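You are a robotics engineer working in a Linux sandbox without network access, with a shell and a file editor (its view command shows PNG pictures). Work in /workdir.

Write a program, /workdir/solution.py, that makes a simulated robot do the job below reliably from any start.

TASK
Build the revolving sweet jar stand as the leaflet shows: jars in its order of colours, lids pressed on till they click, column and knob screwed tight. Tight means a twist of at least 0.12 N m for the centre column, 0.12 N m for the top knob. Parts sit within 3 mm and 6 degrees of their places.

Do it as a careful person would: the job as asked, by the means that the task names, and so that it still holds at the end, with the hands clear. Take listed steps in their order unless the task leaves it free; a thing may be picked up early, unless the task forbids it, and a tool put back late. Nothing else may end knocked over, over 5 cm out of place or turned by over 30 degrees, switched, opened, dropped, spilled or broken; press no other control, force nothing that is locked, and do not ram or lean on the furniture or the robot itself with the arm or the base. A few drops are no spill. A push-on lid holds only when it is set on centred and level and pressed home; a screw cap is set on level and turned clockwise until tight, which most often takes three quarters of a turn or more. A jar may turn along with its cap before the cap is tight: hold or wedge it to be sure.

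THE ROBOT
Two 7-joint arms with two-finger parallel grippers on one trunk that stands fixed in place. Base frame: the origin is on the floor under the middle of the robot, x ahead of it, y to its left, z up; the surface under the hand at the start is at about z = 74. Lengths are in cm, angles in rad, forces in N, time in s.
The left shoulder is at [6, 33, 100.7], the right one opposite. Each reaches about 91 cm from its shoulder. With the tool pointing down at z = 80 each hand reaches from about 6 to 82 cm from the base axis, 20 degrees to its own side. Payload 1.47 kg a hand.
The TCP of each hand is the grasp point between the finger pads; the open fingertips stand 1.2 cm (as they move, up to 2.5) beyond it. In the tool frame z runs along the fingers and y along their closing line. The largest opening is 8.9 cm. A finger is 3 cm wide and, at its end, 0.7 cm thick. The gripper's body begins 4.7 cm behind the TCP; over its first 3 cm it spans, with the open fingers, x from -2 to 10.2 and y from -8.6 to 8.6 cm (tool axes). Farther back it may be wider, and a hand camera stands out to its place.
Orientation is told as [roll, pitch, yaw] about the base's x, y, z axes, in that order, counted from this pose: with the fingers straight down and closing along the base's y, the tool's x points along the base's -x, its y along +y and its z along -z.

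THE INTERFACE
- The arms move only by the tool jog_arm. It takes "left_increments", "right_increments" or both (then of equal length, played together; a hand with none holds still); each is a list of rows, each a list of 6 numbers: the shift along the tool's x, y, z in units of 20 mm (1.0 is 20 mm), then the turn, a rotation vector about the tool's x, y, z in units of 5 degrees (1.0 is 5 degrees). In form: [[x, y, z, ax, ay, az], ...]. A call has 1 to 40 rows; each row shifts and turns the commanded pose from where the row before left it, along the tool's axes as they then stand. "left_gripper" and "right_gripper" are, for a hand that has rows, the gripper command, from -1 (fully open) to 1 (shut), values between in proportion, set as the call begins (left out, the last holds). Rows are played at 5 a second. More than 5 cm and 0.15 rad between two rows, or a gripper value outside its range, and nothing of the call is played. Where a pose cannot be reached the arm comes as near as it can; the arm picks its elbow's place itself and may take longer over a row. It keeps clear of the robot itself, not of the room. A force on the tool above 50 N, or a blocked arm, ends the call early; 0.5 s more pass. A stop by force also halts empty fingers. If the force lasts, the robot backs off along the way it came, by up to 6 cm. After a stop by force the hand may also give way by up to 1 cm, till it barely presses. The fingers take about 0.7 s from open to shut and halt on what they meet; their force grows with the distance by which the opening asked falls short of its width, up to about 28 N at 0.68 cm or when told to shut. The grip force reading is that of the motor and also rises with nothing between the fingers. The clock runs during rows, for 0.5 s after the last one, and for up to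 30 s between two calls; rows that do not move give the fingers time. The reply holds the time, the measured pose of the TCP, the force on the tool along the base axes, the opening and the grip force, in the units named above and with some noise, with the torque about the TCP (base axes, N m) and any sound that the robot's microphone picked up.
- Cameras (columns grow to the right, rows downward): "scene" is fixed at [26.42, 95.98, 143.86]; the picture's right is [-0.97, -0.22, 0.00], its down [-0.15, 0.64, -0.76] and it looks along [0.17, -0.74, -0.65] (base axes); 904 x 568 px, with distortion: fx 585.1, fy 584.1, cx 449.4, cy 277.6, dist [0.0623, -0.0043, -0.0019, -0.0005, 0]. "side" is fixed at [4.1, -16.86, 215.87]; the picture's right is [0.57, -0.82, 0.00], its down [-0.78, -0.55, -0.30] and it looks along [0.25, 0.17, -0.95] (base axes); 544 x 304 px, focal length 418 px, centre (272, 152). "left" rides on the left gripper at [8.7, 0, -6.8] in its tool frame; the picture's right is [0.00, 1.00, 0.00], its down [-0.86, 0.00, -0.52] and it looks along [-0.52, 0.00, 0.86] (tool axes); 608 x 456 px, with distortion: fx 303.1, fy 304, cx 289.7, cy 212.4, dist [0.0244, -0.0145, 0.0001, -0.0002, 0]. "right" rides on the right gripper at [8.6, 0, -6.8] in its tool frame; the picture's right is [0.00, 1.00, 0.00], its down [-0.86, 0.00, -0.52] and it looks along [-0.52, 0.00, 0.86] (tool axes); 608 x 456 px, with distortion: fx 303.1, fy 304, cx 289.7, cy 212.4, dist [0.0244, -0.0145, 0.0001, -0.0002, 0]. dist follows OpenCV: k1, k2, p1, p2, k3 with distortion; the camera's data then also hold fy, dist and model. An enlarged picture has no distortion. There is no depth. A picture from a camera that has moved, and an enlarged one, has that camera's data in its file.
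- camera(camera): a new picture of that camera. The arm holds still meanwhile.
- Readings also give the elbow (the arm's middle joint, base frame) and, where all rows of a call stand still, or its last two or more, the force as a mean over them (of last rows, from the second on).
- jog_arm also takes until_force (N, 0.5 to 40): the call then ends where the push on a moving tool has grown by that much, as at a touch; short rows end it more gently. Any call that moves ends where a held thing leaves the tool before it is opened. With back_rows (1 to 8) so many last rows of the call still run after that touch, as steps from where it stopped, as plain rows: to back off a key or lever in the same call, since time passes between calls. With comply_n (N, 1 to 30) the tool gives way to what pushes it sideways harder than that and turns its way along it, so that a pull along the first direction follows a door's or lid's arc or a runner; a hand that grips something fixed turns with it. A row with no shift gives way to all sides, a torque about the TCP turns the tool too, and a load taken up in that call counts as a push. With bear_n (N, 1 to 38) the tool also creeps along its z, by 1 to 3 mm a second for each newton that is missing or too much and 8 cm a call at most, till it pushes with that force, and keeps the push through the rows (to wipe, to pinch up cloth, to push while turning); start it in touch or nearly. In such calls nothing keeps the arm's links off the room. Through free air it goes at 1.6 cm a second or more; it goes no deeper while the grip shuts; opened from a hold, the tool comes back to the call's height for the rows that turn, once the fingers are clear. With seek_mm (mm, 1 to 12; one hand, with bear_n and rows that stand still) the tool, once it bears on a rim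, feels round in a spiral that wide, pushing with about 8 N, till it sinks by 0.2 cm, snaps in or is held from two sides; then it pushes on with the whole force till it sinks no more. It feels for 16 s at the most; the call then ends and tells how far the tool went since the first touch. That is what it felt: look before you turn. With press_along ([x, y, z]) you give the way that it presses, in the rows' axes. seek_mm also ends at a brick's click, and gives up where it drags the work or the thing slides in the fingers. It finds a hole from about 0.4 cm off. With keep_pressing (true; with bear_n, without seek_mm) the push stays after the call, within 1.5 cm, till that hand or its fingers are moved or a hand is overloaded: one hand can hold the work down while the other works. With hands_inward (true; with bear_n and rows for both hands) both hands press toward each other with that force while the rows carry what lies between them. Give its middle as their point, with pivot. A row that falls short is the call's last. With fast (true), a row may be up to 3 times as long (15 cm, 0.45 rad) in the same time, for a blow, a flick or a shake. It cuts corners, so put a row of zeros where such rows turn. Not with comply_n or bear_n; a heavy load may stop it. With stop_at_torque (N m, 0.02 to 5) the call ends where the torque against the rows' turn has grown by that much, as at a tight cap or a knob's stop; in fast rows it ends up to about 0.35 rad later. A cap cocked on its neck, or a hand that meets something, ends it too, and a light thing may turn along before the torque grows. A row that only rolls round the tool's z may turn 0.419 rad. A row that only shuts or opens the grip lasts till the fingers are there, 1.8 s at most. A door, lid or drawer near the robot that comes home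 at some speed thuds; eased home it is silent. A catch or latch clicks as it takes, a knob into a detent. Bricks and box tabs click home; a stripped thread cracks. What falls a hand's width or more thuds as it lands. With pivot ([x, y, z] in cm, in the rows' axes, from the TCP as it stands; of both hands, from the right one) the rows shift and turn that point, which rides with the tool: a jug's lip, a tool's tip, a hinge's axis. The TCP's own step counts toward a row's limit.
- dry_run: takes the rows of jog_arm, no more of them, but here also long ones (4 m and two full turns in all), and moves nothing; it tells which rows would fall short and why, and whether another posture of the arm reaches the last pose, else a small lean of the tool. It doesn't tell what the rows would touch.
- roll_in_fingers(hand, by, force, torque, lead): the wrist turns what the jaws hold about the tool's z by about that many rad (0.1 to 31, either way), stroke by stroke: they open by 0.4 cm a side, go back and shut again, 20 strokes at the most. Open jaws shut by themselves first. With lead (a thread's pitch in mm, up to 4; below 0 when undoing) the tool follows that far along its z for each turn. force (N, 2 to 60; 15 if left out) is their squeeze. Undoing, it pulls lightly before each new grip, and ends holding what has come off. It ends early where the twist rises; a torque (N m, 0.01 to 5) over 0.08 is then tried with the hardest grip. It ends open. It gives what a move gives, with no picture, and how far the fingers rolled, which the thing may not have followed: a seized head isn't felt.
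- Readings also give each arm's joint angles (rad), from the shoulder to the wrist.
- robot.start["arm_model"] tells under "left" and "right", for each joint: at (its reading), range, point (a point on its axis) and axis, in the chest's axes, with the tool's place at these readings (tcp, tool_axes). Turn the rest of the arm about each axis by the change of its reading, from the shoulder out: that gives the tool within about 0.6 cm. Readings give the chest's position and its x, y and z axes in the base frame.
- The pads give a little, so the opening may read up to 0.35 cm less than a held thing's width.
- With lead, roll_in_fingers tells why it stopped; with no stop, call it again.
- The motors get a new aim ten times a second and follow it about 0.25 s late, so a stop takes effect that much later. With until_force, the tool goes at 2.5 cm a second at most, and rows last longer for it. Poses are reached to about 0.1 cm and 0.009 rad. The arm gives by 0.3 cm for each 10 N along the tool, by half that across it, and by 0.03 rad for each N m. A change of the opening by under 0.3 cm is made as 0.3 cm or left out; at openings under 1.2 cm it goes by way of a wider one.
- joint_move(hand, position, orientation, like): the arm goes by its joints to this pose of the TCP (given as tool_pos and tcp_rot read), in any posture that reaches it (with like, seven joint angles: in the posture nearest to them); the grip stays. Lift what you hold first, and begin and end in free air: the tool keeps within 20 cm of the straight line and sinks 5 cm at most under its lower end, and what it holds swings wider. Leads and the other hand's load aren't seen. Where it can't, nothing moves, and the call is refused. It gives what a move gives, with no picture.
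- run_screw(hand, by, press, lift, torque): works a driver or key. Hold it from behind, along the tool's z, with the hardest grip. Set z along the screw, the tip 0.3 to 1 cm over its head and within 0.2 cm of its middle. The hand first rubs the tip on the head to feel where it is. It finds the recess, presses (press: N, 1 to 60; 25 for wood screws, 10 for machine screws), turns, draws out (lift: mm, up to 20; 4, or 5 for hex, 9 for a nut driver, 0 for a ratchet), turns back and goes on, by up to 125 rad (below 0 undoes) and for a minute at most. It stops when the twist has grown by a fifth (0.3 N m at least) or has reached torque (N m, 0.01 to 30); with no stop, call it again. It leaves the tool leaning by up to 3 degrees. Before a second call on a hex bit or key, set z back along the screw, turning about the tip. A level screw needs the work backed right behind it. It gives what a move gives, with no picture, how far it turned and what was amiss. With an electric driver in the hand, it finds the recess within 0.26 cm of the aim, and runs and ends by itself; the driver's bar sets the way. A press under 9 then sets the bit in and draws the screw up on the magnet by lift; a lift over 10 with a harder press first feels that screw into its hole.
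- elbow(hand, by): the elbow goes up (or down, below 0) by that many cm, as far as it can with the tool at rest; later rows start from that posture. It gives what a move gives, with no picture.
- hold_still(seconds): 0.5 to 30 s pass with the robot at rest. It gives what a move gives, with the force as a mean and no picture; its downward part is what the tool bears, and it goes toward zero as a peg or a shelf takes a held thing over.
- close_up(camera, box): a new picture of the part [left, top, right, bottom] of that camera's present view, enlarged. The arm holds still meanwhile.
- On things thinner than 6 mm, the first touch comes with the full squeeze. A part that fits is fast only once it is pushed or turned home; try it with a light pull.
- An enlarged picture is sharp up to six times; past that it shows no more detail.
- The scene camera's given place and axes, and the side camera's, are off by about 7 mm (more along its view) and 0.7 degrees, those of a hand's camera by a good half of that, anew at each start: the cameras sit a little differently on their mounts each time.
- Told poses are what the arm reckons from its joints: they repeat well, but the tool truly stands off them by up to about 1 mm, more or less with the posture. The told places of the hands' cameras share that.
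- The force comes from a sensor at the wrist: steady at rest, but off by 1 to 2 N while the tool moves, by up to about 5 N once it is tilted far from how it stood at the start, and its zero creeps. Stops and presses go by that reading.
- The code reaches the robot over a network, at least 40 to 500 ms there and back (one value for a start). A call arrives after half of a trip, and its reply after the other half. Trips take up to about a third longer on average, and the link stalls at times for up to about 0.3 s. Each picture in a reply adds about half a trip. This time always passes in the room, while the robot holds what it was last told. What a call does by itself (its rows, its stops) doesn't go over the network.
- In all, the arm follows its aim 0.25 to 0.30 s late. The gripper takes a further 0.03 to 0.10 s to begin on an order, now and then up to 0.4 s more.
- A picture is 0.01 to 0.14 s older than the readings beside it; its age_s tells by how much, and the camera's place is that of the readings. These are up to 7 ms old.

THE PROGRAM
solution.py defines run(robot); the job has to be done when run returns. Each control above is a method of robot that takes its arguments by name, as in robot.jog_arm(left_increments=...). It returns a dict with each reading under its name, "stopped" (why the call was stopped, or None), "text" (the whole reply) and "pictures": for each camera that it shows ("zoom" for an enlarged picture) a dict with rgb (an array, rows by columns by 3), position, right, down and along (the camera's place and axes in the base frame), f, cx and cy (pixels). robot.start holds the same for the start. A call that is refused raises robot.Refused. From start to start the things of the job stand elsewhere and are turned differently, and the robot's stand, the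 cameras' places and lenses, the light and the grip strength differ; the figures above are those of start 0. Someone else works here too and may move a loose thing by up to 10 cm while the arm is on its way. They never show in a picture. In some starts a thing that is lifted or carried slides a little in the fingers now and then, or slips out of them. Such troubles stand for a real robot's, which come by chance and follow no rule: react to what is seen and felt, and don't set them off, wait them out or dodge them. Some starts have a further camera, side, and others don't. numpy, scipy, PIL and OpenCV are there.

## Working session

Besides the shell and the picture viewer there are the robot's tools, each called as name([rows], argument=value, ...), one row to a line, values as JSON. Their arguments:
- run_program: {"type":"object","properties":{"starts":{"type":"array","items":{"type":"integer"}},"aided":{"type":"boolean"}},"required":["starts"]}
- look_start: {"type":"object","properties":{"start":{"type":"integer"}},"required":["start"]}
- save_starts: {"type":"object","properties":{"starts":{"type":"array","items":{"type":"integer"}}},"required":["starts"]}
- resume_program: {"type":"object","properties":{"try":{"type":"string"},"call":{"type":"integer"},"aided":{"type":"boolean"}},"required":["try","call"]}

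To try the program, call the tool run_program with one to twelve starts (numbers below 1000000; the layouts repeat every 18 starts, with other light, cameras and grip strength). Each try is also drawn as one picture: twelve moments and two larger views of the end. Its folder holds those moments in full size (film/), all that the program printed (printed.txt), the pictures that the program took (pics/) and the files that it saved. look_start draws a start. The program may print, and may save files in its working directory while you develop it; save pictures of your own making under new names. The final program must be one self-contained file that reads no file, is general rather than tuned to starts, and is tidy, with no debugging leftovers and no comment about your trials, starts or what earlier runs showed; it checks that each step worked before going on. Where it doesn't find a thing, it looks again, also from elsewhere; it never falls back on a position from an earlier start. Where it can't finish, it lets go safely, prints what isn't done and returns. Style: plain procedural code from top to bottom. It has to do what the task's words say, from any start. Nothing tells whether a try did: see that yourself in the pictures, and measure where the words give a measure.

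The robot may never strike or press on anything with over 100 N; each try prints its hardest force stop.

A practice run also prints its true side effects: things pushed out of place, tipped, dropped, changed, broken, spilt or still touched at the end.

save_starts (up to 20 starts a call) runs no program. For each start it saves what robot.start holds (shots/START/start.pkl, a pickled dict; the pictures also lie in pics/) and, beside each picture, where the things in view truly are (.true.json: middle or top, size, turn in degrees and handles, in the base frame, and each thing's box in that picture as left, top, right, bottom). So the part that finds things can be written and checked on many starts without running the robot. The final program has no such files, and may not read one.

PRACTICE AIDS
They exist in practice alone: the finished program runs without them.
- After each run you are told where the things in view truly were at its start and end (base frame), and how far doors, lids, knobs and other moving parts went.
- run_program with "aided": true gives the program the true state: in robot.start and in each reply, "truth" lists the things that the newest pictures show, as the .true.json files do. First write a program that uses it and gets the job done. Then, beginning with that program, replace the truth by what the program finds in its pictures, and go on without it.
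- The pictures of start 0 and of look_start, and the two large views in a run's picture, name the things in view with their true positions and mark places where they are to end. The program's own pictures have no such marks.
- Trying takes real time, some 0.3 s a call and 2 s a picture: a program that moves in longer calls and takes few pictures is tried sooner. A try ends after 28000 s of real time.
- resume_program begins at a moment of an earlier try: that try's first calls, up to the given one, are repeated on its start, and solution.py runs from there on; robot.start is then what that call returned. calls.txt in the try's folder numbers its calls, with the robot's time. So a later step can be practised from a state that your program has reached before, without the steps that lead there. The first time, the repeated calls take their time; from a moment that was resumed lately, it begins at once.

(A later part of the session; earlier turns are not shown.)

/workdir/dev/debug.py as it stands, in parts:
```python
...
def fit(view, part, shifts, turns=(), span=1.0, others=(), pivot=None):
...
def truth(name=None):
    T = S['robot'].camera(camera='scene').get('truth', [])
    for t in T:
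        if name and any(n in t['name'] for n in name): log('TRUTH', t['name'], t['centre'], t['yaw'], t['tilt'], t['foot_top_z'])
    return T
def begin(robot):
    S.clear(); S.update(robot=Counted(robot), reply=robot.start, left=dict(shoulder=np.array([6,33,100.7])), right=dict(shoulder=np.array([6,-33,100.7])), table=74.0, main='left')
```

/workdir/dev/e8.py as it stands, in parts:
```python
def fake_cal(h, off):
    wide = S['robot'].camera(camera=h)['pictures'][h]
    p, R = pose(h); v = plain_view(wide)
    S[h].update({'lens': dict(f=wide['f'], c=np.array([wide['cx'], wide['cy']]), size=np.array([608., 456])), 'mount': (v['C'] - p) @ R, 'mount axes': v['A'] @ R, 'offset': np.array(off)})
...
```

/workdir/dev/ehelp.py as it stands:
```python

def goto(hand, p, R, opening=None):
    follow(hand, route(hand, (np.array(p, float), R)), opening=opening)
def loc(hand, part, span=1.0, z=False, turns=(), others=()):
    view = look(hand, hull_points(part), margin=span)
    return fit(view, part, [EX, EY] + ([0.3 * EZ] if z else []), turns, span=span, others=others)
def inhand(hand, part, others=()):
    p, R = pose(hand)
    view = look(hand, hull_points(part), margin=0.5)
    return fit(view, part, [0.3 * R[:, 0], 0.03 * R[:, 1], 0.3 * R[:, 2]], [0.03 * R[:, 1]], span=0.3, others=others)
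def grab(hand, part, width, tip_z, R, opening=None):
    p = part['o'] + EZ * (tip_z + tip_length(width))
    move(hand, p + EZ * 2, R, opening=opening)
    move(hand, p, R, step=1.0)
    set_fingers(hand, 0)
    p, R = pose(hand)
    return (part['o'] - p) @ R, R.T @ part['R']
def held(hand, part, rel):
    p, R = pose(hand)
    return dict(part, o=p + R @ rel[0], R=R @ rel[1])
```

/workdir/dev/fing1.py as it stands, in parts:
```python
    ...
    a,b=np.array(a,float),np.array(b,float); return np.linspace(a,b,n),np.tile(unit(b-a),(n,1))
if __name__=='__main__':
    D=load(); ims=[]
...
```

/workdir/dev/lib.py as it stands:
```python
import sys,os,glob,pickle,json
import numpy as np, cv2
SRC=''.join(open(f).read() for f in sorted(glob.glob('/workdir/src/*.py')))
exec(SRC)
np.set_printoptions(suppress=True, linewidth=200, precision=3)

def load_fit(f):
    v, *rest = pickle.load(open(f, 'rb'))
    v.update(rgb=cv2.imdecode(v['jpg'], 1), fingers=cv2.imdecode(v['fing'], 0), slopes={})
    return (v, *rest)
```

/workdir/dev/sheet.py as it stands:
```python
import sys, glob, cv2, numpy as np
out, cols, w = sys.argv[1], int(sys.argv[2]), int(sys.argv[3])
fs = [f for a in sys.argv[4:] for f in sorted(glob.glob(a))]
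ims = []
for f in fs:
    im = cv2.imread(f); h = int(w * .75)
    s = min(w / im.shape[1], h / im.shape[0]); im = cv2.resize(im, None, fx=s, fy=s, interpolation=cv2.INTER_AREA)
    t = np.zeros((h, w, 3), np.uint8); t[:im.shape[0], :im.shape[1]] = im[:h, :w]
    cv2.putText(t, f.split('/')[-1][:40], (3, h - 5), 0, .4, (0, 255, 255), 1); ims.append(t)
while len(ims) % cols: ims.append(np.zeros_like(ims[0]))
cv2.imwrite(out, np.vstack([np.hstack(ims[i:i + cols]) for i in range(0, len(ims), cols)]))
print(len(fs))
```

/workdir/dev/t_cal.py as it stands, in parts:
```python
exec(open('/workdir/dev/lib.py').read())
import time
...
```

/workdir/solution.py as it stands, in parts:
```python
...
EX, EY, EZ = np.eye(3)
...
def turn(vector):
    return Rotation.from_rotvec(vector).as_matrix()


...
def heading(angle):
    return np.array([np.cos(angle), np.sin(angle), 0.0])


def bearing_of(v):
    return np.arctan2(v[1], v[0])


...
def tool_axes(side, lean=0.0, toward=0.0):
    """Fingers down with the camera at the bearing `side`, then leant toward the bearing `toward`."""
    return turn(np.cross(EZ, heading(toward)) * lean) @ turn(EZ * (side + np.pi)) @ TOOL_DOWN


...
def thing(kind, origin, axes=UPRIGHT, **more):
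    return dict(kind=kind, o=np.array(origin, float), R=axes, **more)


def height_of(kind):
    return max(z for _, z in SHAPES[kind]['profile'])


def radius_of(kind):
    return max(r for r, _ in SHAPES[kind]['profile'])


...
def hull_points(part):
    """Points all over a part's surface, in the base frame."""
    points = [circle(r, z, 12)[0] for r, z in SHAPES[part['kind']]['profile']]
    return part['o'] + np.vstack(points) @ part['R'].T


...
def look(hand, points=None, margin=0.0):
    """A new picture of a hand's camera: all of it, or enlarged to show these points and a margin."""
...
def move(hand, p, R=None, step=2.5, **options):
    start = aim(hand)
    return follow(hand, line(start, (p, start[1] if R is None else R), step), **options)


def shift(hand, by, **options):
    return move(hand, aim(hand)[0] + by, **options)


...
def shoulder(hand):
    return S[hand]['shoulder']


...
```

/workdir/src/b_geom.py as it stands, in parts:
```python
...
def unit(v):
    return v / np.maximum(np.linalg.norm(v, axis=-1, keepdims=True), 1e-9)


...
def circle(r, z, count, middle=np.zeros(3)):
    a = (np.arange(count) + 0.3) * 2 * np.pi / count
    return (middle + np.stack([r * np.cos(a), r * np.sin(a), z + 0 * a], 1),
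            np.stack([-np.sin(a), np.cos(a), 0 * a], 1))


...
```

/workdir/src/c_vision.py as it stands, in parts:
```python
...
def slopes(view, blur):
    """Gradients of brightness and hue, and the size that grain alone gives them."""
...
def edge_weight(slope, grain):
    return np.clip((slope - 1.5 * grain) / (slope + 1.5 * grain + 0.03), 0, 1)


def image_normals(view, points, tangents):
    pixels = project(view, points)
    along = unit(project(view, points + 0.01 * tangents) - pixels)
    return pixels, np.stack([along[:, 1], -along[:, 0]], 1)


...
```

```bash
cd /workdir && cut -c1-250 runs/013_start0/log.txt | sed 's/ T \[[^]]*\]//; s/ q7 [-0-9.]* el [0-9]*//'; python3 dev/sheet.py v/s.jpg 4 456 'runs/013_start0/f0*.jpg'
```

```text
[2|190s] fit f001_c2_jar o [50.04 61.78 83.93] d [-0.29 -0.22 -0.07] axis [0.01 0.01 1.  ] yaw 0.0 score 0.54
[2|190s] rel [-0.36  0.02  4.86]
[3|194s] jog_ l 14  [51.28, 20.54, 90.21] [0.004, 0.0, -2.467] F [-0.1, -0.5, -1.1] gap 5.12 27.8 
[4|194s] fit f002_c4_largecarrier o [46.55 16.65 77.4 ] d [0.15 0.1  0.  ] axis [0. 0. 1.] yaw -50.1 score 0.81
[5|195s] jog_ l 3  [51.43, 20.72, 84.4] [0.002, -0.002, -2.458] F [0.1, -0.4, -0.8] gap 5.12 27.8 
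[6|195s] fit f003_c6_jar o [51.16 20.49 79.48] d [ 0.    0.02 -0.06] axis [0.01 0.02 1.  ] yaw 4.9 score 0.51
[7|198s] jog_ l 11 {'until_force': 4} [51.42, 20.69, 82.79] [0.0, -0.005, -2.458] F [-1.8, -1.2, 0.0] gap 5.12 27.9 ["stopped in row 11 (left hand): the force on the tool changed by as much as was asked; the com
[8|200s] jog_ l 1 {'left_gripper': -0.5765765765765765} [51.44, 20.77, 82.7] [0.0, -0.005, -2.458] F [-0.4, -0.4, 0.0] gap 6.96 0.0 
[9|201s] jog_ l 3  [51.36, 20.74, 89.8] [0.002, -0.003, -2.458] F [-0.2, 0.0, 0.0] gap 6.96 0.1 
[10|201s] fit f004_c10_jar o [51.74 20.89 77.64] d [ 0.58  0.39 -0.06] axis [0. 0. 1.] yaw 0.0 score 0.47
[11|201s] TRUTH large jar carrier [46.5, 16.5, 79.0] -95.0 3 [76.8, 81.1]
[11|201s] TRUTH red sweet jar [51.3, 20.5, 80.7] 146.0 3 [77.4, 83.9]
[12|202s] jog_ l 2  [51.41, 20.8, 94.71] [0.0, -0.005, -2.458] F [-0.1, -0.3, -0.3] gap 6.96 0.1 
[13|205s] jog_ l 7  [66.27, 32.06, 94.03] [0.0, 0.0, -3.14] F [-0.4, 0.2, -0.3] gap 6.96 0.1 
[14|206s] jog_ l 5 {'left_gripper': -0.12612612612612595} [66.19, 32.17, 83.0] [0.0, 0.0, -3.14] F [-0.4, -0.5, 0.1] gap 4.96 0.1 
[15|206s] fit f005_c15_lid o [66.23 32.03 74.05] d [ 0.03 -0.07  0.05] axis [0. 0. 1.] yaw 0.0 score 1.00
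[16|206s] fit f006_c16_lid o [66.21 32.05 74.  ] d [ 0.01 -0.05  0.  ] axis [0. 0. 1.] yaw 0.0 score 0.92
[17|208s] jog_ l 2 {'left_gripper': 0.0990990990990992} [66.23, 32.04, 79.83] [0.0, 0.002, -3.14] F [0.2, -0.5, -0.1] gap 3.96 0.0 
[18|209s] jog_ l 2  [66.21, 32.05, 77.82] [0.0, 0.002, -3.14] F [0.2, -0.7, 0.3] gap 3.96 0.0 
[19|210s] jog_ l 1 {'left_gripper': 1.0} [66.21, 32.05, 77.82] [0.0, 0.002, -3.14] F [-0.1, -0.6, 0.3] gap 1.76 27.7 
[20|212s] jog_ l 6  [66.14, 32.0, 90.82] [0.0, 0.0, -3.14] F [-0.4, -0.6, -1.2] gap 1.76 27.7 
[21|212s] fit f007_c21_lid o [66.16 31.99 87.05] d [ 0.02 -0.01  0.05] axis [-0. -0.  1.] yaw -0.0 score 0.80
[21|212s] rel [0.02 0.01 3.77]
[22|214s] jog_ l 7  [51.68, 20.95, 92.36] [-0.009, 0.0, -2.465] F [-0.1, -0.1, 0.5] gap 1.76 28.1 
[23|214s] fit f008_c23_jar o [51.69 20.9  77.64] d [-0.04  0.01  0.  ] axis [0. 0. 1.] yaw 0.0 score 0.53
[24|216s] jog_ l 2  [51.8, 20.86, 88.13] [0.01, -0.002, -2.458] F [-0.1, -0.2, 0.3] gap 1.76 28.1 
[25|216s] fit f009_c25_lid o [51.83 20.78 84.35] d [-0.   -0.05 -0.01] axis [-0.    0.01  1.  ] yaw 39.1 score 0.74
[26|219s] jog_ l 18 {'until_force': 3} [51.78, 20.84, 87.57] [0.008, -0.004, -2.458] F [0.2, -0.2, -0.5] gap 1.76 27.8 ["stopped in row 10 (left hand): the force on the tool changed by as much as was asked; the c
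[27|219s] TRUTH large jar carrier [46.5, 16.5, 79.0] -95.0 3 [76.8, 81.1]
[27|219s] TRUTH red sweet jar [51.3, 20.5, 80.6] 146.0 3 [77.4, 83.9]
[27|219s] TRUTH jar lid [51.8, 20.8, 85.1] -28.0 2 [83.6, 86.5]
[27|219s] TRUTH jar lid [32.5, 21.7, 75.3] 115.0 0 [74.0, 76.6]
[27|219s] TRUTH jar lid [32.7, -4.6, 75.3] -63.0 0 [74.0, 76.6]
[28|220s] jog_ l 3  [51.77, 20.83, 87.55] [0.008, -0.004, -2.458] F [-0.1, -0.6, 1.3] gap 1.76 28.2 
[29|221s] jog_ l 3  [51.76, 20.87, 87.34] [0.007, -0.003, -2.458] F [-0.1, -0.4, 0.3] gap 1.76 27.9 
[30|222s] jog_ l 3  [51.76, 20.87, 87.3] [0.009, -0.003, -2.458] F [-0.1, -0.1, 1.6] gap 1.76 28.1 
[31|224s] jog_ l 3  [51.75, 20.86, 87.13] [0.009, -0.003, -2.458] F [0.4, -0.3, 0.9] gap 1.76 27.8 
[32|225s] jog_ l 3  [51.75, 20.85, 87.12] [0.009, -0.003, -2.458] F [0.3, -0.3, 2.9] gap 1.76 27.6 
[33|226s] jog_ l 3  [51.76, 20.85, 87.11] [0.009, -0.003, -2.458] F [-0.1, 0.0, 4.4] gap 1.76 28.3 
[34|228s] jog_ l 3  [51.79, 20.83, 87.1] [0.009, -0.005, -2.459] F [-0.6, 0.1, 6.2] gap 1.76 28.0 
[35|229s] jog_ l 3  [51.79, 20.8, 87.08] [0.007, -0.005, -2.459] F [-1.3, 0.2, 8.0] gap 1.76 27.8 
[36|230s] jog_ l 3  [51.8, 20.8, 87.07] [0.009, -0.007, -2.459] F [-1.9, -0.4, 9.5] gap 1.76 27.9 
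[37|231s] jog_ l 3  [51.81, 20.79, 87.07] [0.01, -0.005, -2.459] F [-1.6, 0.3, 12.4] gap 1.76 27.5 
[38|233s] jog_ l 3  [51.83, 20.78, 87.06] [0.01, -0.005, -2.461] F [-2.1, 0.2, 14.3] gap 1.76 28.1 
[39|234s] jog_ l 3  [51.87, 20.7, 86.81] [0.012, 0.005, -2.461] F [-1.5, -1.3, 10.3] gap 1.76 27.6 
[40|235s] jog_ l 3  [51.88, 20.69, 86.8] [0.011, 0.009, -2.463] F [-3.1, -1.7, 13.4] gap 1.76 27.5 
[41|237s] jog_ l 3  [51.89, 20.64, 86.78] [0.011, 0.009, -2.463] F [-3.7, -2.0, 14.9] gap 1.76 28.0 
[42|237s] fit f010_c42_lid o [51.99 20.64 83.1 ] d [0.03 0.   0.09] axis [-0.01  0.    1.  ] yaw 38.8 score 0.52
[43|239s] jog_ l 1 {'left_gripper': 0.0990990990990992} [51.85, 20.64, 86.88] [0.011, 0.009, -2.463] F [-0.5, -0.7, 0.3] gap 4.05 0.1 
[44|240s] jog_ l 3  [51.71, 20.88, 92.0] [0.009, 0.002, -2.454] F [-0.1, -0.3, 0.2] gap 4.05 0.0 
[45|240s] fit f011_c45_lid o [51.71 20.45 83.13] d [ 0.02 -0.44  0.19] axis [0. 0. 1.] yaw 0.0 score 0.63
[46|240s] TRUTH large jar carrier [46.5, 16.5, 79.0] -98.0 3 [76.8, 81.1]
[46|240s] TRUTH red sweet jar [51.5, 20.3, 80.7] 143.0 3 [77.4, 83.9]
[46|240s] TRUTH jar lid [51.6, 20.4, 84.4] -35.0 3 [83.0, 85.8]
[46|240s] TRUTH jar lid [32.5, 21.7, 75.3] 115.0 0 [74.0, 76.6]
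[46|240s] TRUTH jar lid [32.7, -4.6, 75.3] -63.0 0 [74.0, 76.6]
11
```

View /workdir/v/s.jpg

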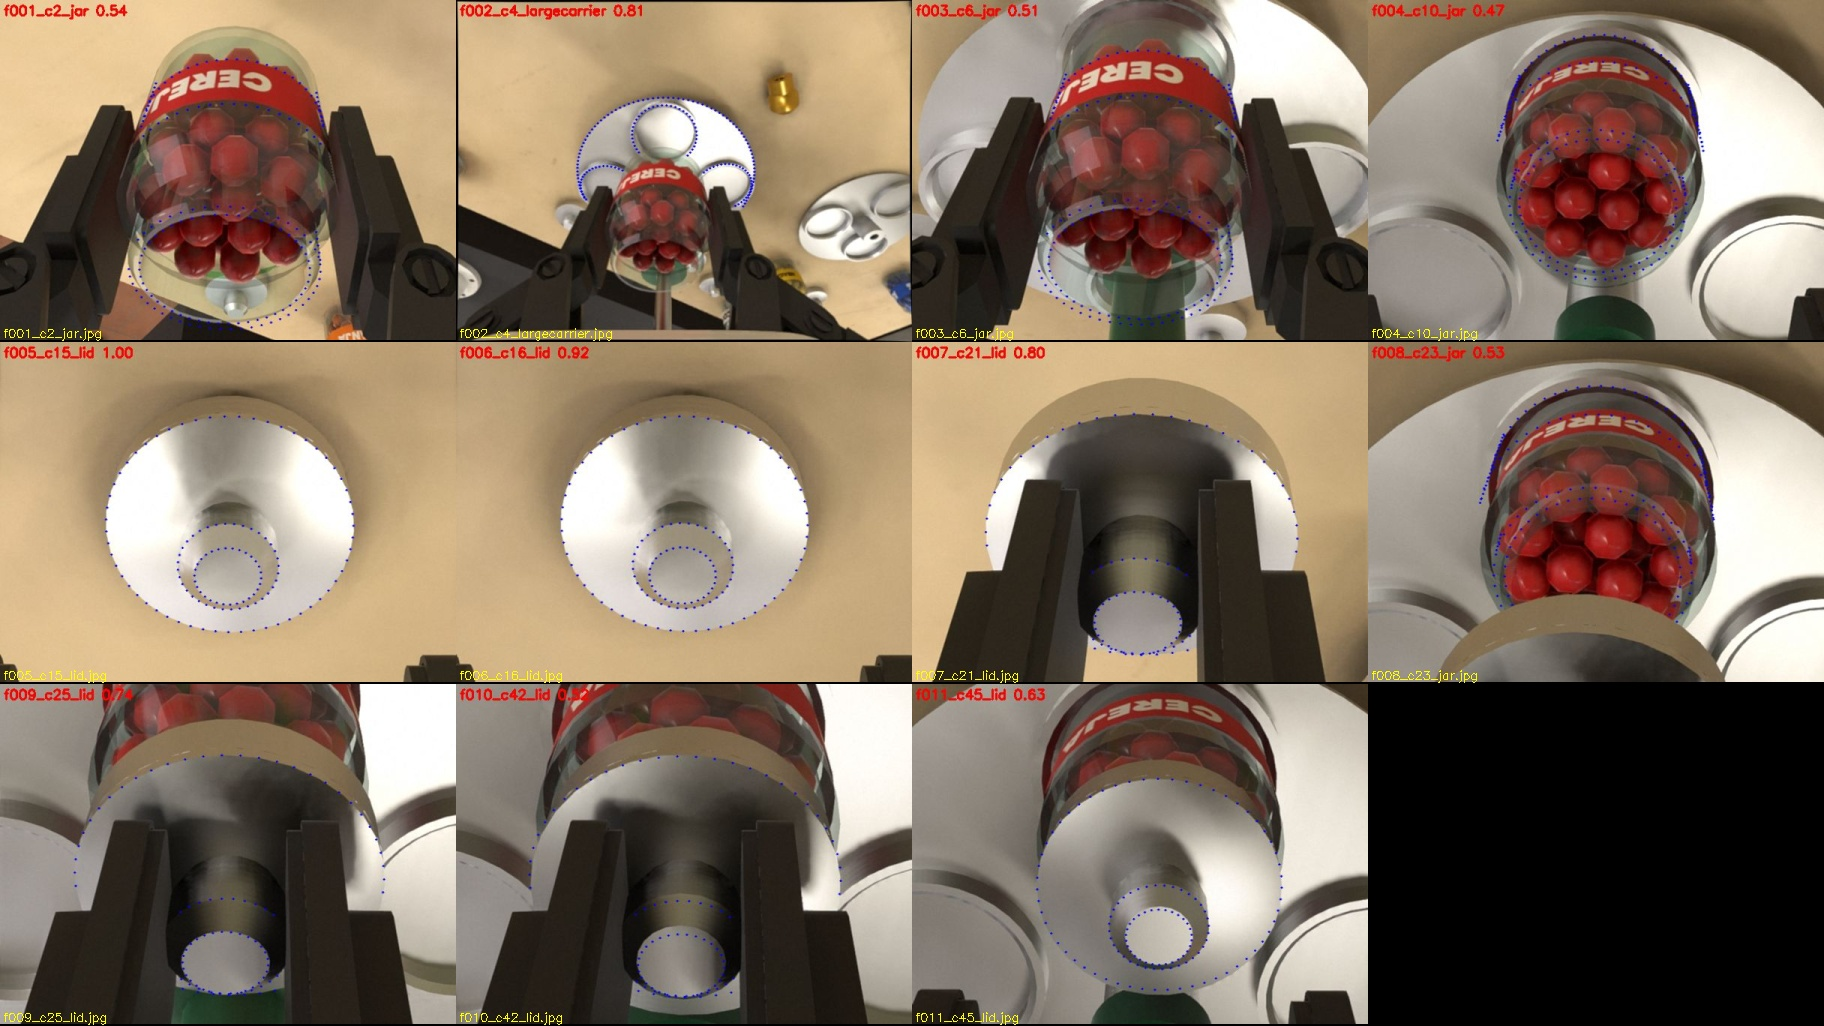

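```bash
cd /workdir && python3 - <<'EOF'
import cv2,glob,numpy as np
fs=sorted(glob.glob('runs/013_start0/pics/*zoom.png')); print(fs)
a=cv2.imread('runs/011_start0/pics/096_zoom.png'); b=cv2.imread(fs[0]); c=cv2.imread(fs[2])
ims=[cv2.resize(x[20:450,130:490],None,fx=1.7,fy=1.7,interpolation=cv2.INTER_CUBIC) for x in (a,b,c)]
cv2.imwrite('v/s.jpg',np.hstack(ims),[1,92])
EOF
```

```text
['runs/013_start0/pics/131_zoom.png', 'runs/013_start0/pics/135_zoom.png', 'runs/013_start0/pics/140_zoom.png', 'runs/013_start0/pics/145_zoom.png', 'runs/013_start0/pics/146_zoom.png', 'runs/013_start0/pics/152_zoom.png', 'runs/013_start0/pics/154_zoom.png', 'runs/013_start0/pics/156_zoom.png', 'runs/013_start0/pics/174_zoom.png', 'runs/013_start0/pics/177_zoom.png']
```

View /workdir/v/s.jpg

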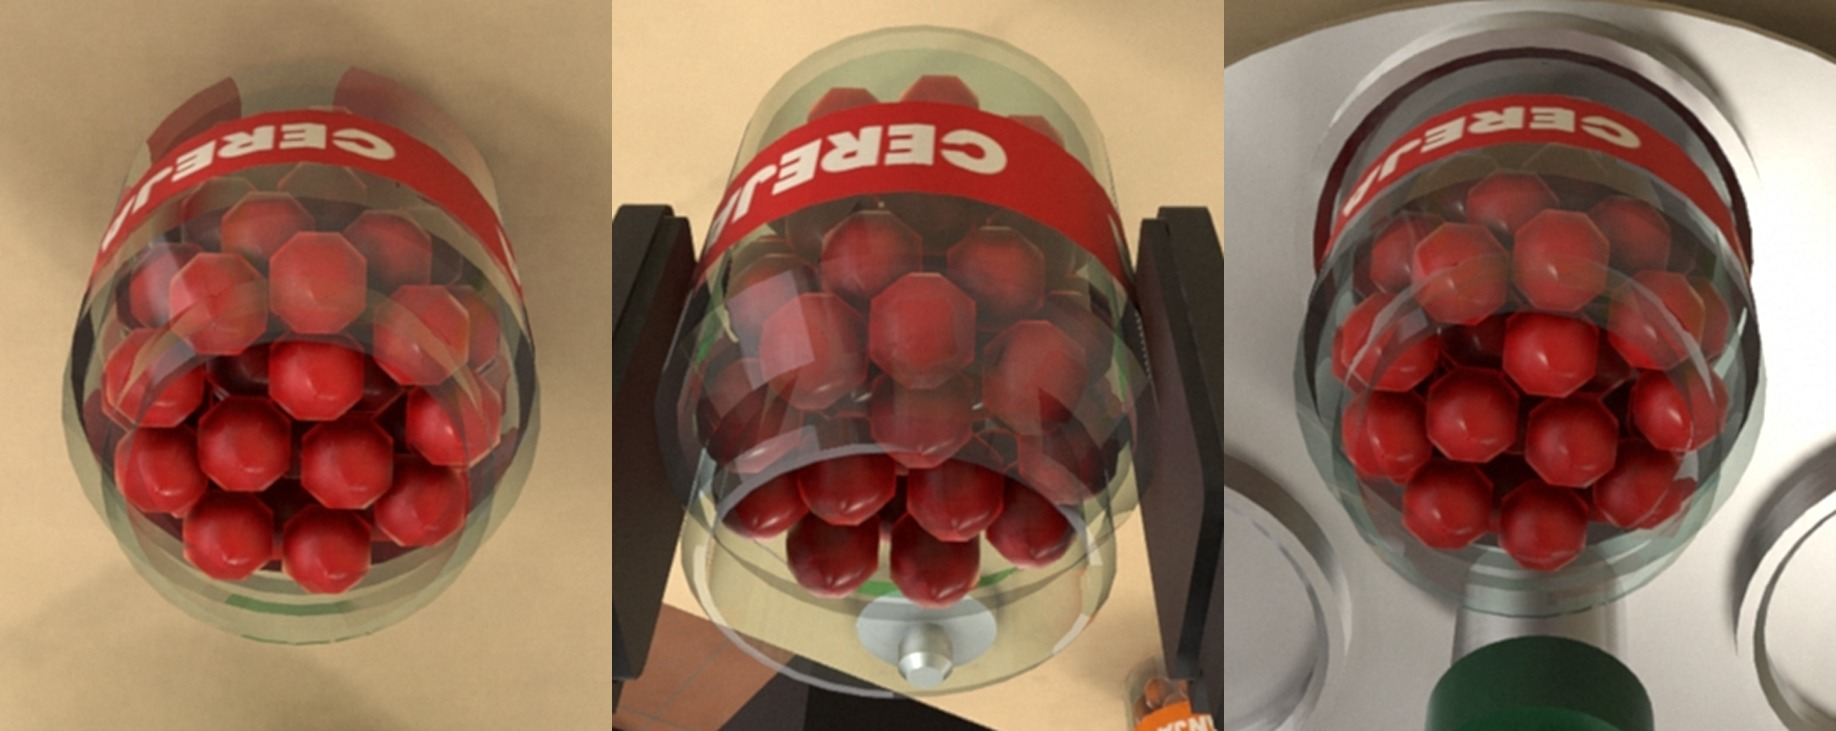

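```bash
cd /workdir && sed -n '/^def fake_cal/,/^def run/p' dev/e8.py | sed '$d' >> dev/ehelp.py && cat > dev/e9.py <<'EOF'
def lying(kind, middle, angle):
    u = heading(angle); R = np.column_stack([-EZ, np.cross(u, -EZ), u])
    return thing(kind, np.array([middle[0], middle[1], 74 + radius_of(kind) - 0.03]) - u * height_of(kind) / 2, R)
def around(h, part, height, sides, **k):
    for a in sides:
        az = bearing_of(part['o'] - shoulder(h))
        goto(h, part['o'] + height * EZ, tool_axes(az + a))
        part = loc(h, part, **k)
    return part
def run(robot):
    begin(robot)
    h = 'left'
    fake_cal(h, [0.46463, 0.28242, -0.50131, 0.01155, 0.01029, -0.00408])
    shift(h, 8 * EZ, opening=9)
    goto(h, [41.3, 55.4, 98], tool_axes(0.5))
    around(h, thing('jar', [41.3, 55.4, 74]), 11, (0, 2.1, -2.1))
    shift(h, 14 * EZ)
    goto(h, [56.5, -10.9, 99], tool_axes(-0.7))
    c = thing('small carrier', [56.5, -10.9, 74], turn(EZ * np.radians(96)))
    move(h, c['o'] + 16 * EZ)
    view = look(h, hull_points(c), 1)
    c = max((fit(view, dict(c, R=turn(EZ * a) @ c['R']), [EX, EY], [0.1 * EZ]) for a in np.arange(4) * np.pi / 6), key=lambda r: r['score'])
    around(h, c, 14, (-2.0, -1.0), turns=[0.1 * EZ])
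    shift(h, 12 * EZ)
    goto(h, [60.6, 13.3, 100], tool_axes(-0.5))
    move(h, np.array([62.6, 12.3, 84]), opening=5)
    k = lying('knob', [60.6, 13.3], 0)
    view = look(h, hull_points(k), 1.5)
    k = max((fit(view, lying('knob', [60.6, 13.3], np.radians(-28 + a)), [EX, EY], [0.2 * EZ]) for a in (0, 90, 180, 270)), key=lambda r: r['score'])
    truth(['knob'])
EOF
cat src/*.py dev/debug.py dev/ehelp.py dev/e9.py > solution.py; tail -1 runs/013_start0/calls.txt
```

```text
152 240.6 s camera
```

resume_program(try="013_start0", call=152, aided=true)

```text
start 0: the program ran to its end; ended at 283 s after 22 calls; force stops 0; side effects: none; picture: runs/014_start0/film.png
truly, at the start (base frame, cm): jar stand foot middle [46.5, 16.5, 77.8], turned -102.0 degrees; thrust bearing middle [66.9, 23.0, 74.5], turned -74.0 degrees; large jar carrier middle [47.5, 39.1, 75.5], turned -96.0 degrees; red sweet jar middle [50.2, 61.9, 77.1], turned 146.0 degrees; yellow sweet jar middle [42.4, -10.6, 77.1], turned -84.0 degrees; green sweet jar middle [41.3, 55.4, 77.1], turned 166.0 degrees; purple sweet jar middle [30.4, -32.6, 77.1], turned 35.0 degrees; thrust bearing middle [44.5, 2.7, 74.5], turned 79.0 degrees; small jar carrier middle [56.5, -10.9, 75.5], turned 96.0 degrees; orange sweet jar middle [30.7, 37.8, 77.1], turned -112.0 degrees; blue sweet jar middle [53.7, -29.5, 77.1], turned -105.0 degrees; white sweet jar middle [30.1, -12.9, 77.1], turned -152.0 degrees; centre column middle [58.3, 21.0, 80.3], turned -90.0 degrees; top knob middle [60.6, 13.3, 75.3], turned -28.0 degrees; jar lid middle [66.2, 32.1, 75.3], turned -67.0 degrees; jar lid middle [32.5, 21.7, 75.3], turned 115.0 degrees
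truly, at the end (base frame, cm): jar stand foot middle [46.5, 16.5, 77.8], turned -102.0 degrees; thrust bearing middle [66.9, 23.0, 74.5], turned -74.0 degrees; large jar carrier middle [46.5, 16.5, 79.0], turned -98.0 degrees; red sweet jar middle [51.5, 20.3, 80.7], turned 143.0 degrees; yellow sweet jar middle [42.4, -10.6, 77.1], turned -84.0 degrees; green sweet jar middle [41.3, 55.4, 77.1], turned 166.0 degrees; purple sweet jar middle [30.4, -32.6, 77.1], turned 35.0 degrees; small jar carrier middle [56.5, -10.9, 75.5], turned 96.0 degrees; orange sweet jar middle [30.7, 37.8, 77.1], turned -112.0 degrees; blue sweet jar middle [53.7, -29.5, 77.1], turned -105.0 degrees; white sweet jar middle [30.1, -12.9, 77.1], turned -152.0 degrees; centre column middle [46.5, 16.5, 86.9], turned -90.0 degrees; top knob middle [60.6, 13.3, 75.3], turned -28.0 degrees; jar lid middle [51.6, 20.4, 84.4], turned -35.0 degrees; jar lid middle [32.5, 21.7, 75.3], turned 115.0 degrees; jar lid middle [32.7, -4.6, 75.3], turned -63.0 degrees
```

```bash
cd /workdir && cut -c1-250 runs/014_start0/log.txt | sed 's/ T \[[^]]*\]//; s/ F \[[^]]*\]//'; python3 dev/sheet.py v/s.jpg 4 456 'runs/014_start0/f0*.jpg'
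```

```text
[2|242s] jog_ l 4 {'left_gripper': -1.0} [51.74, 20.88, 99.92] [0.005, 0.0, -2.454] gap 8.88 0.0 q7 0.944 el 130 
[3|246s] jog_ l 13  [41.5, 55.51, 97.92] [-0.002, 0.0, -2.646] gap 8.88 0.0 q7 0.016 el 130 
[4|247s] jog_ l 5  [41.24, 55.36, 85.03] [0.002, -0.003, -2.58] gap 8.88 0.3 q7 -0.014 el 130 
[5|247s] fit f001_c5_jar o [41.29 55.37 74.  ] d [-0.01 -0.03  0.  ] axis [0. 0. 1.] yaw 0.0 score 0.48
[6|252s] jog_ l 16  [41.23, 55.33, 85.03] [0.002, -0.002, -0.471] gap 8.88 0.1 q7 2.103 el 130 
[7|252s] fit f002_c7_jar o [41.26 55.41 74.  ] d [-0.03  0.04  0.  ] axis [0. 0. 1.] yaw 0.0 score 0.53
[8|259s] jog_ l 31  [41.27, 55.32, 85.06] [0.0, -0.002, 1.604] gap 8.88 0.1 q7 -2.103 el 130 
[9|259s] fit f003_c9_jar o [41.26 55.32 74.  ] d [ 0.  -0.1  0. ] axis [0. 0. 1.] yaw 0.0 score 0.48
[10|261s] jog_ l 6  [41.23, 55.34, 99.03] [-0.002, -0.003, 1.604] gap 8.88 0.0 q7 -2.005 el 130 
[11|267s] jog_ l 23  [56.66, -10.77, 99.07] [-0.003, 0.0, 2.441] gap 8.88 0.0 q7 0.058 el 117 
[12|269s] jog_ l 4  [56.48, -11.04, 89.87] [-0.003, 0.0, 2.441] gap 8.88 0.1 q7 0.077 el 118 
[13|269s] fit f004_c13_smallcarrier o [ 56.58 -10.96  74.  ] d [ 0.08 -0.06  0.  ] axis [0. 0. 1.] yaw 95.0 score 0.57
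[13|269s] fit f005_c13_smallcarrier o [ 56.58 -10.96  74.  ] d [ 0.08 -0.06  0.  ] axis [0. 0. 1.] yaw 126.1 score 0.72
[13|269s] fit f006_c13_smallcarrier o [ 56.58 -10.96  74.  ] d [ 0.08 -0.06  0.  ] axis [0. 0. 1.] yaw 154.7 score 0.56
[13|269s] fit f007_c13_smallcarrier o [ 56.58 -10.96  74.  ] d [ 0.08 -0.06  0.  ] axis [0. 0. 1.] yaw -175.3 score 0.59
[14|273s] jog_ l 15  [56.48, -10.95, 88.07] [0.0, 0.002, 0.424] gap 8.88 0.1 q7 -1.819 el 117 
[15|273s] fit f008_c15_smallcarrier o [ 56.32 -10.88  74.  ] d [-0.27  0.08  0.  ] axis [0. 0. 1.] yaw 126.2 score 0.70
[16|276s] jog_ l 8  [56.41, -10.85, 88.06] [0.002, 0.0, 1.429] gap 8.88 0.1 q7 -0.876 el 117 
[17|276s] fit f009_c17_smallcarrier o [ 56.39 -11.01  74.  ] d [ 0.07 -0.13  0.  ] axis [0. 0. 1.] yaw 125.6 score 0.73
[18|278s] jog_ l 5  [56.41, -10.81, 99.94] [0.002, 0.0, 1.428] gap 8.88 0.1 q7 -0.913 el 117 
[19|280s] jog_ l 9  [60.52, 13.25, 100.13] [0.004, 0.004, 2.642] gap 8.88 0.1 q7 -0.129 el 126 
[20|283s] jog_ l 7 {'left_gripper': -0.12612612612612595} [62.64, 12.32, 83.91] [0.004, 0.004, 2.64] gap 5.0 0.0 q7 -0.112 el 122 
[21|283s] fit f010_c21_knob o [58.51 13.8  75.35] d [-0.54 -0.33  0.  ] axis [ 0.89 -0.45  0.  ] yaw 0.0 score 0.43
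[21|283s] fit f011_c21_knob o [60.16 11.54 75.35] d [ 0.38 -0.22  0.  ] axis [0.44 0.9  0.  ] yaw 0.0 score 0.42
[21|283s] fit f012_c21_knob o [60.87 12.36 75.35] d [-1.28 -0.12  0.  ] axis [-0.9   0.44  0.  ] yaw 0.0 score 0.51
[21|283s] fit f013_c21_knob o [61.5  14.75 75.35] d [ 0.08 -0.1   0.  ] axis [-0.47 -0.88  0.  ] yaw 0.0 score 0.68
[22|283s] TRUTH top knob [60.6, 13.3, 75.3] -28.0 90 [74.0, 76.7]
13
```

View /workdir/v/s.jpg

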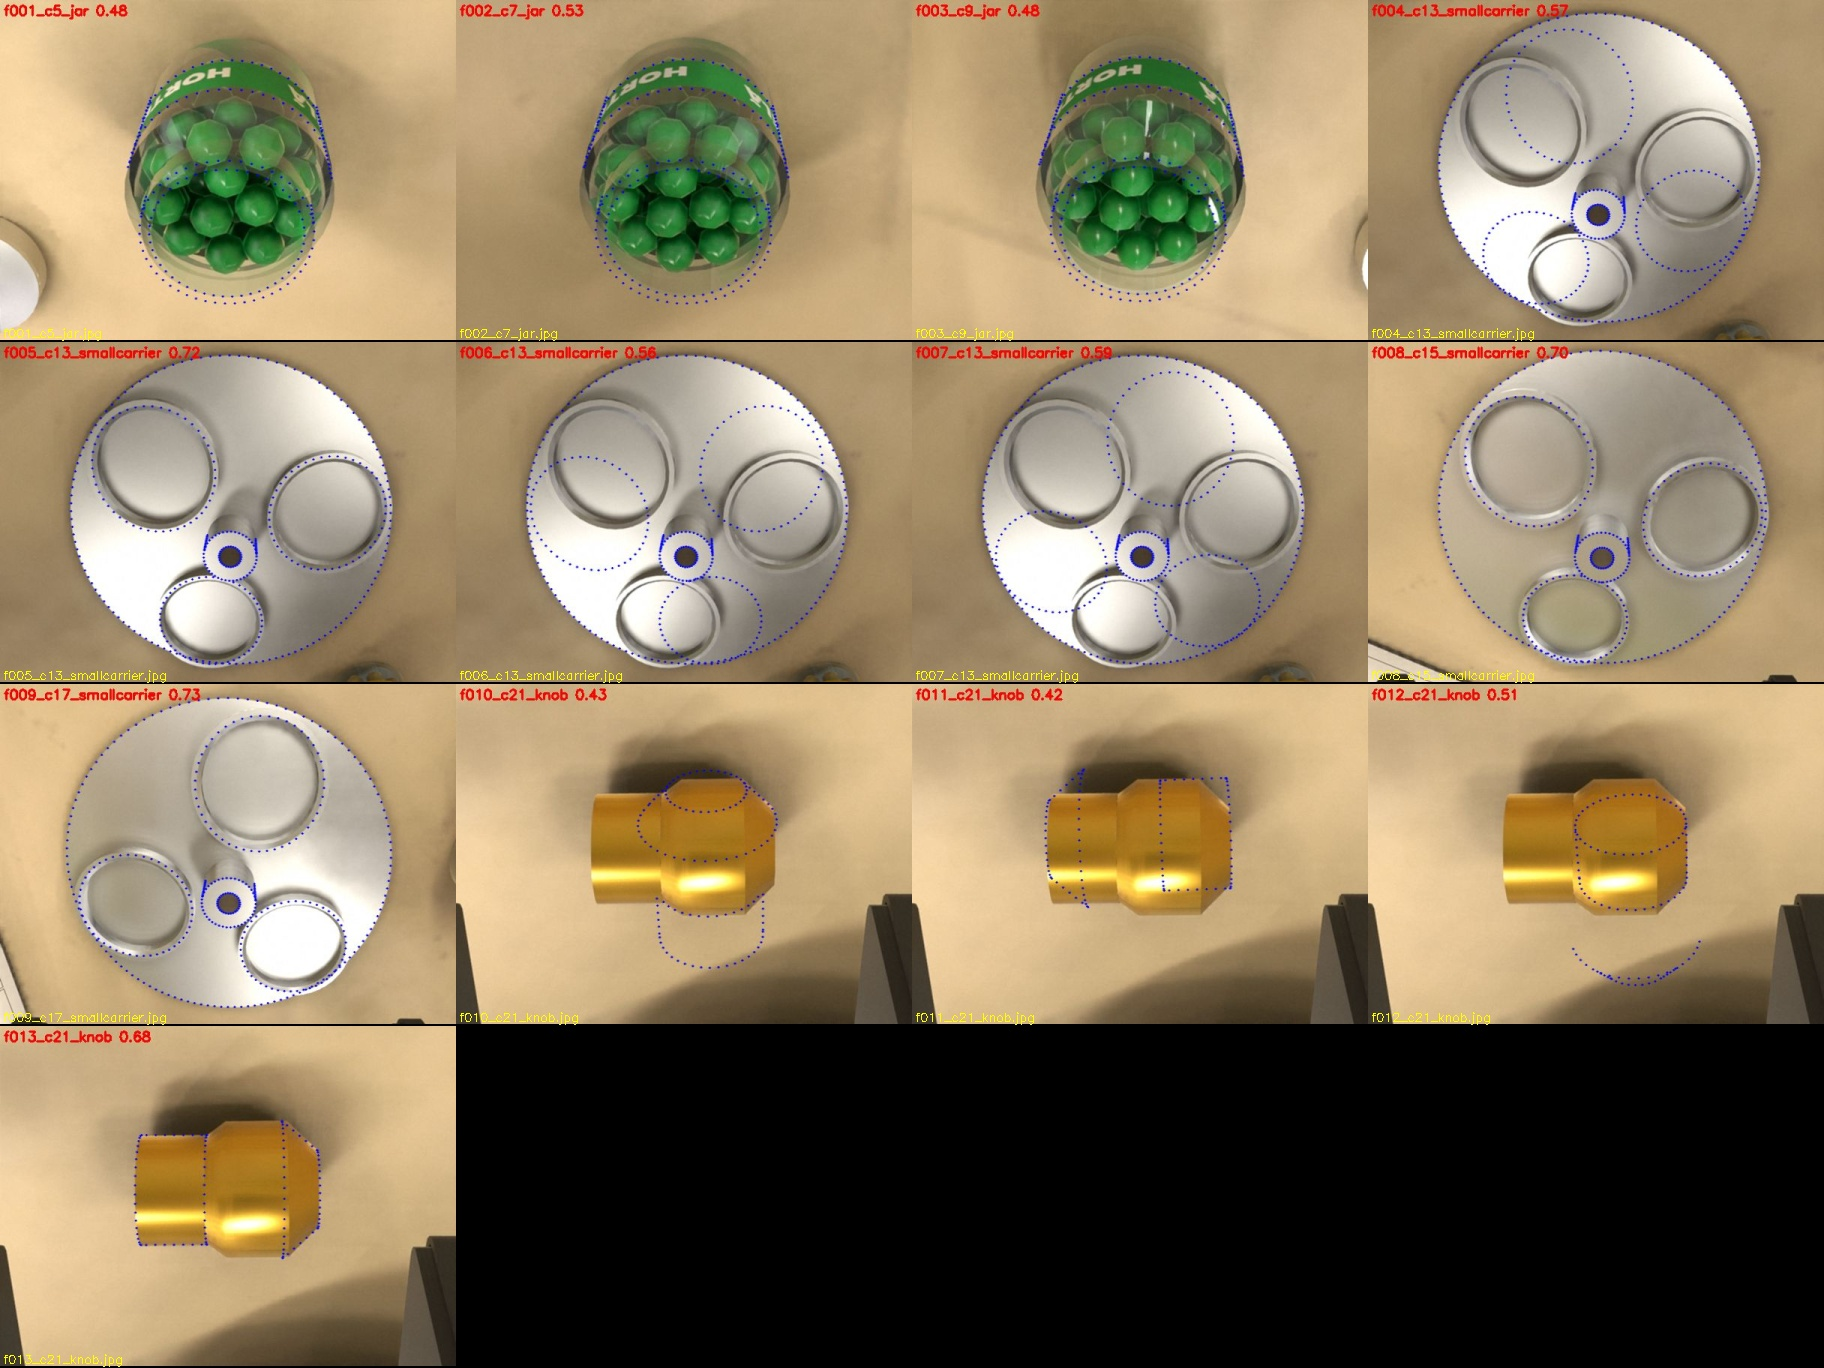

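```bash
cd /workdir && cat > dev/vote.py <<'EOF'
exec(open('dev/lib.py').read())
def vote(items, rs, zs, half=False, mid=lambda p:[np.zeros(3)]):
    M=np.zeros((len(zs),len(rs)))
    for view,part in items:
        gx,gy,grain=slopes(view,1.0)
        eye=(view['C']-part['o'])@part['R']
        for m in mid(part):
          for i,z in enumerate(zs):
            for j,r in enumerate(rs):
                P,T=circle(r,z,72,m)
                if half:
                    k=((P-m)[:,:2]@unit((eye-m)[:2]))*half>0.3*r; P,T=P[k],T[k]
                px,n=image_normals(view,part['o']+P@part['R'].T,T@part['R'].T)
                g=px[None].astype(np.float32)
                a=cv2.remap(gx,g,None,1)[0]; b=cv2.remap(gy,g,None,1)[0]
                s=np.linalg.norm(a*n[:,:1]+b*n[:,1:],axis=1); t=np.linalg.norm(-a*n[:,1:]+b*n[:,:1],axis=1)
                M[i,j]+=np.mean(edge_weight(s,grain)*np.clip(1-t/(s+1e-6),0,1))/len(mid(part))
    return M/len(items)
def peaks(M,rs,zs,n=12):
    from scipy.ndimage import maximum_filter
    k=np.argwhere(M==maximum_filter(M,5)); k=sorted(k,key=lambda q:-M[tuple(q)])[:n]
    return [(round(rs[j],2),round(zs[i],2),round(M[i,j],2)) for i,j in k]
def L(pat): 
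    d=load_fit(glob.glob('runs/'+pat+'*.pkl')[0]); return d[0],d[-1]
def show(M): return cv2.applyColorMap(cv2.resize(np.clip(M[::-1]/0.6*255,0,255).astype(np.uint8),None,fx=4,fy=4,interpolation=0),cv2.COLORMAP_JET)
if __name__=='__main__':
    items=[L('014_start0/f00%d'%k) for k in (1,2,3)]
    o=np.mean([p['o'] for v,p in items],0); items=[(v,dict(p,o=o)) for v,p in items]
    rs=np.arange(1.5,2.9,.025); zs=np.arange(-.2,6.6,.04)
    M=vote(items,rs,zs); print('jar',[tuple(map(float,p)) for p in peaks(M,rs,zs)])
    M2=vote(items,rs,zs,half=1); print('jar near',[tuple(map(float,p)) for p in peaks(M2,rs,zs)])
    ims=[show(M),show(M2)]
    rs=np.arange(2.5,3.5,.02); zs=np.arange(0,1.8,.025)
    items=[L('013_start0/f002')]
    import itertools
    for R0 in (5.9,6.0,6.05,6.1,6.2):
        items=[L('013_start0/f002')]
    items=[L('014_start0/f00%d'%k) for k in (5,8,9)]
    for R0 in (5.15,5.2,5.25,5.3):
        M=vote(items,rs,zs,mid=lambda p:[R0*heading(k*2*np.pi/3) for k in range(3)]); print(R0,[tuple(map(float,p)) for p in peaks(M,rs,zs,5)])
    cv2.imwrite('v/s.png',np.hstack(ims))
EOF
time python3 dev/vote.py
```

```text
jar [(2.65, 3.6, 0.6), (1.75, 6.04, 0.54), (2.7, 3.84, 0.53), (2.62, 4.52, 0.51), (2.52, 4.24, 0.51), (2.67, 2.0, 0.49), (1.95, 5.0, 0.48), (2.47, 3.04, 0.48), (2.0, 5.92, 0.47), (2.4, 4.4, 0.46), (2.4, 4.0, 0.45), (2.57, 1.6, 0.44)]
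jar near [(2.62, 3.52, 0.82), (2.67, 1.96, 0.81), (2.57, 1.6, 0.8), (2.45, 1.28, 0.75), (2.5, 1.4, 0.73), (2.35, 1.0, 0.69), (1.75, 6.04, 0.68), (1.95, -0.16, 0.66), (2.05, 0.24, 0.64), (2.22, 0.56, 0.63), (2.62, 4.56, 0.62), (2.25, 2.48, 0.61)]
5.15 [(2.9, 1.23, 0.64), (2.68, 1.05, 0.55), (2.74, 0.88, 0.55), (2.68, 0.3, 0.51), (2.62, 0.52, 0.5)]
5.2 [(2.9, 1.18, 0.64), (2.68, 1.0, 0.55), (2.74, 0.82, 0.52), (2.76, 0.1, 0.51), (2.66, 0.48, 0.51)]
5.25 [(2.9, 1.1, 0.56), (2.86, 1.23, 0.54), (2.68, 0.9, 0.52), (2.78, 0.1, 0.5), (2.8, 0.75, 0.5)]
5.3 [(2.82, 1.12, 0.53), (2.76, 0.65, 0.52), (2.7, 0.8, 0.5), (2.58, 0.2, 0.48), (2.76, 0.02, 0.48)]
real	0m19.521s
user	0m19.249s
sys	0m0.191s
```

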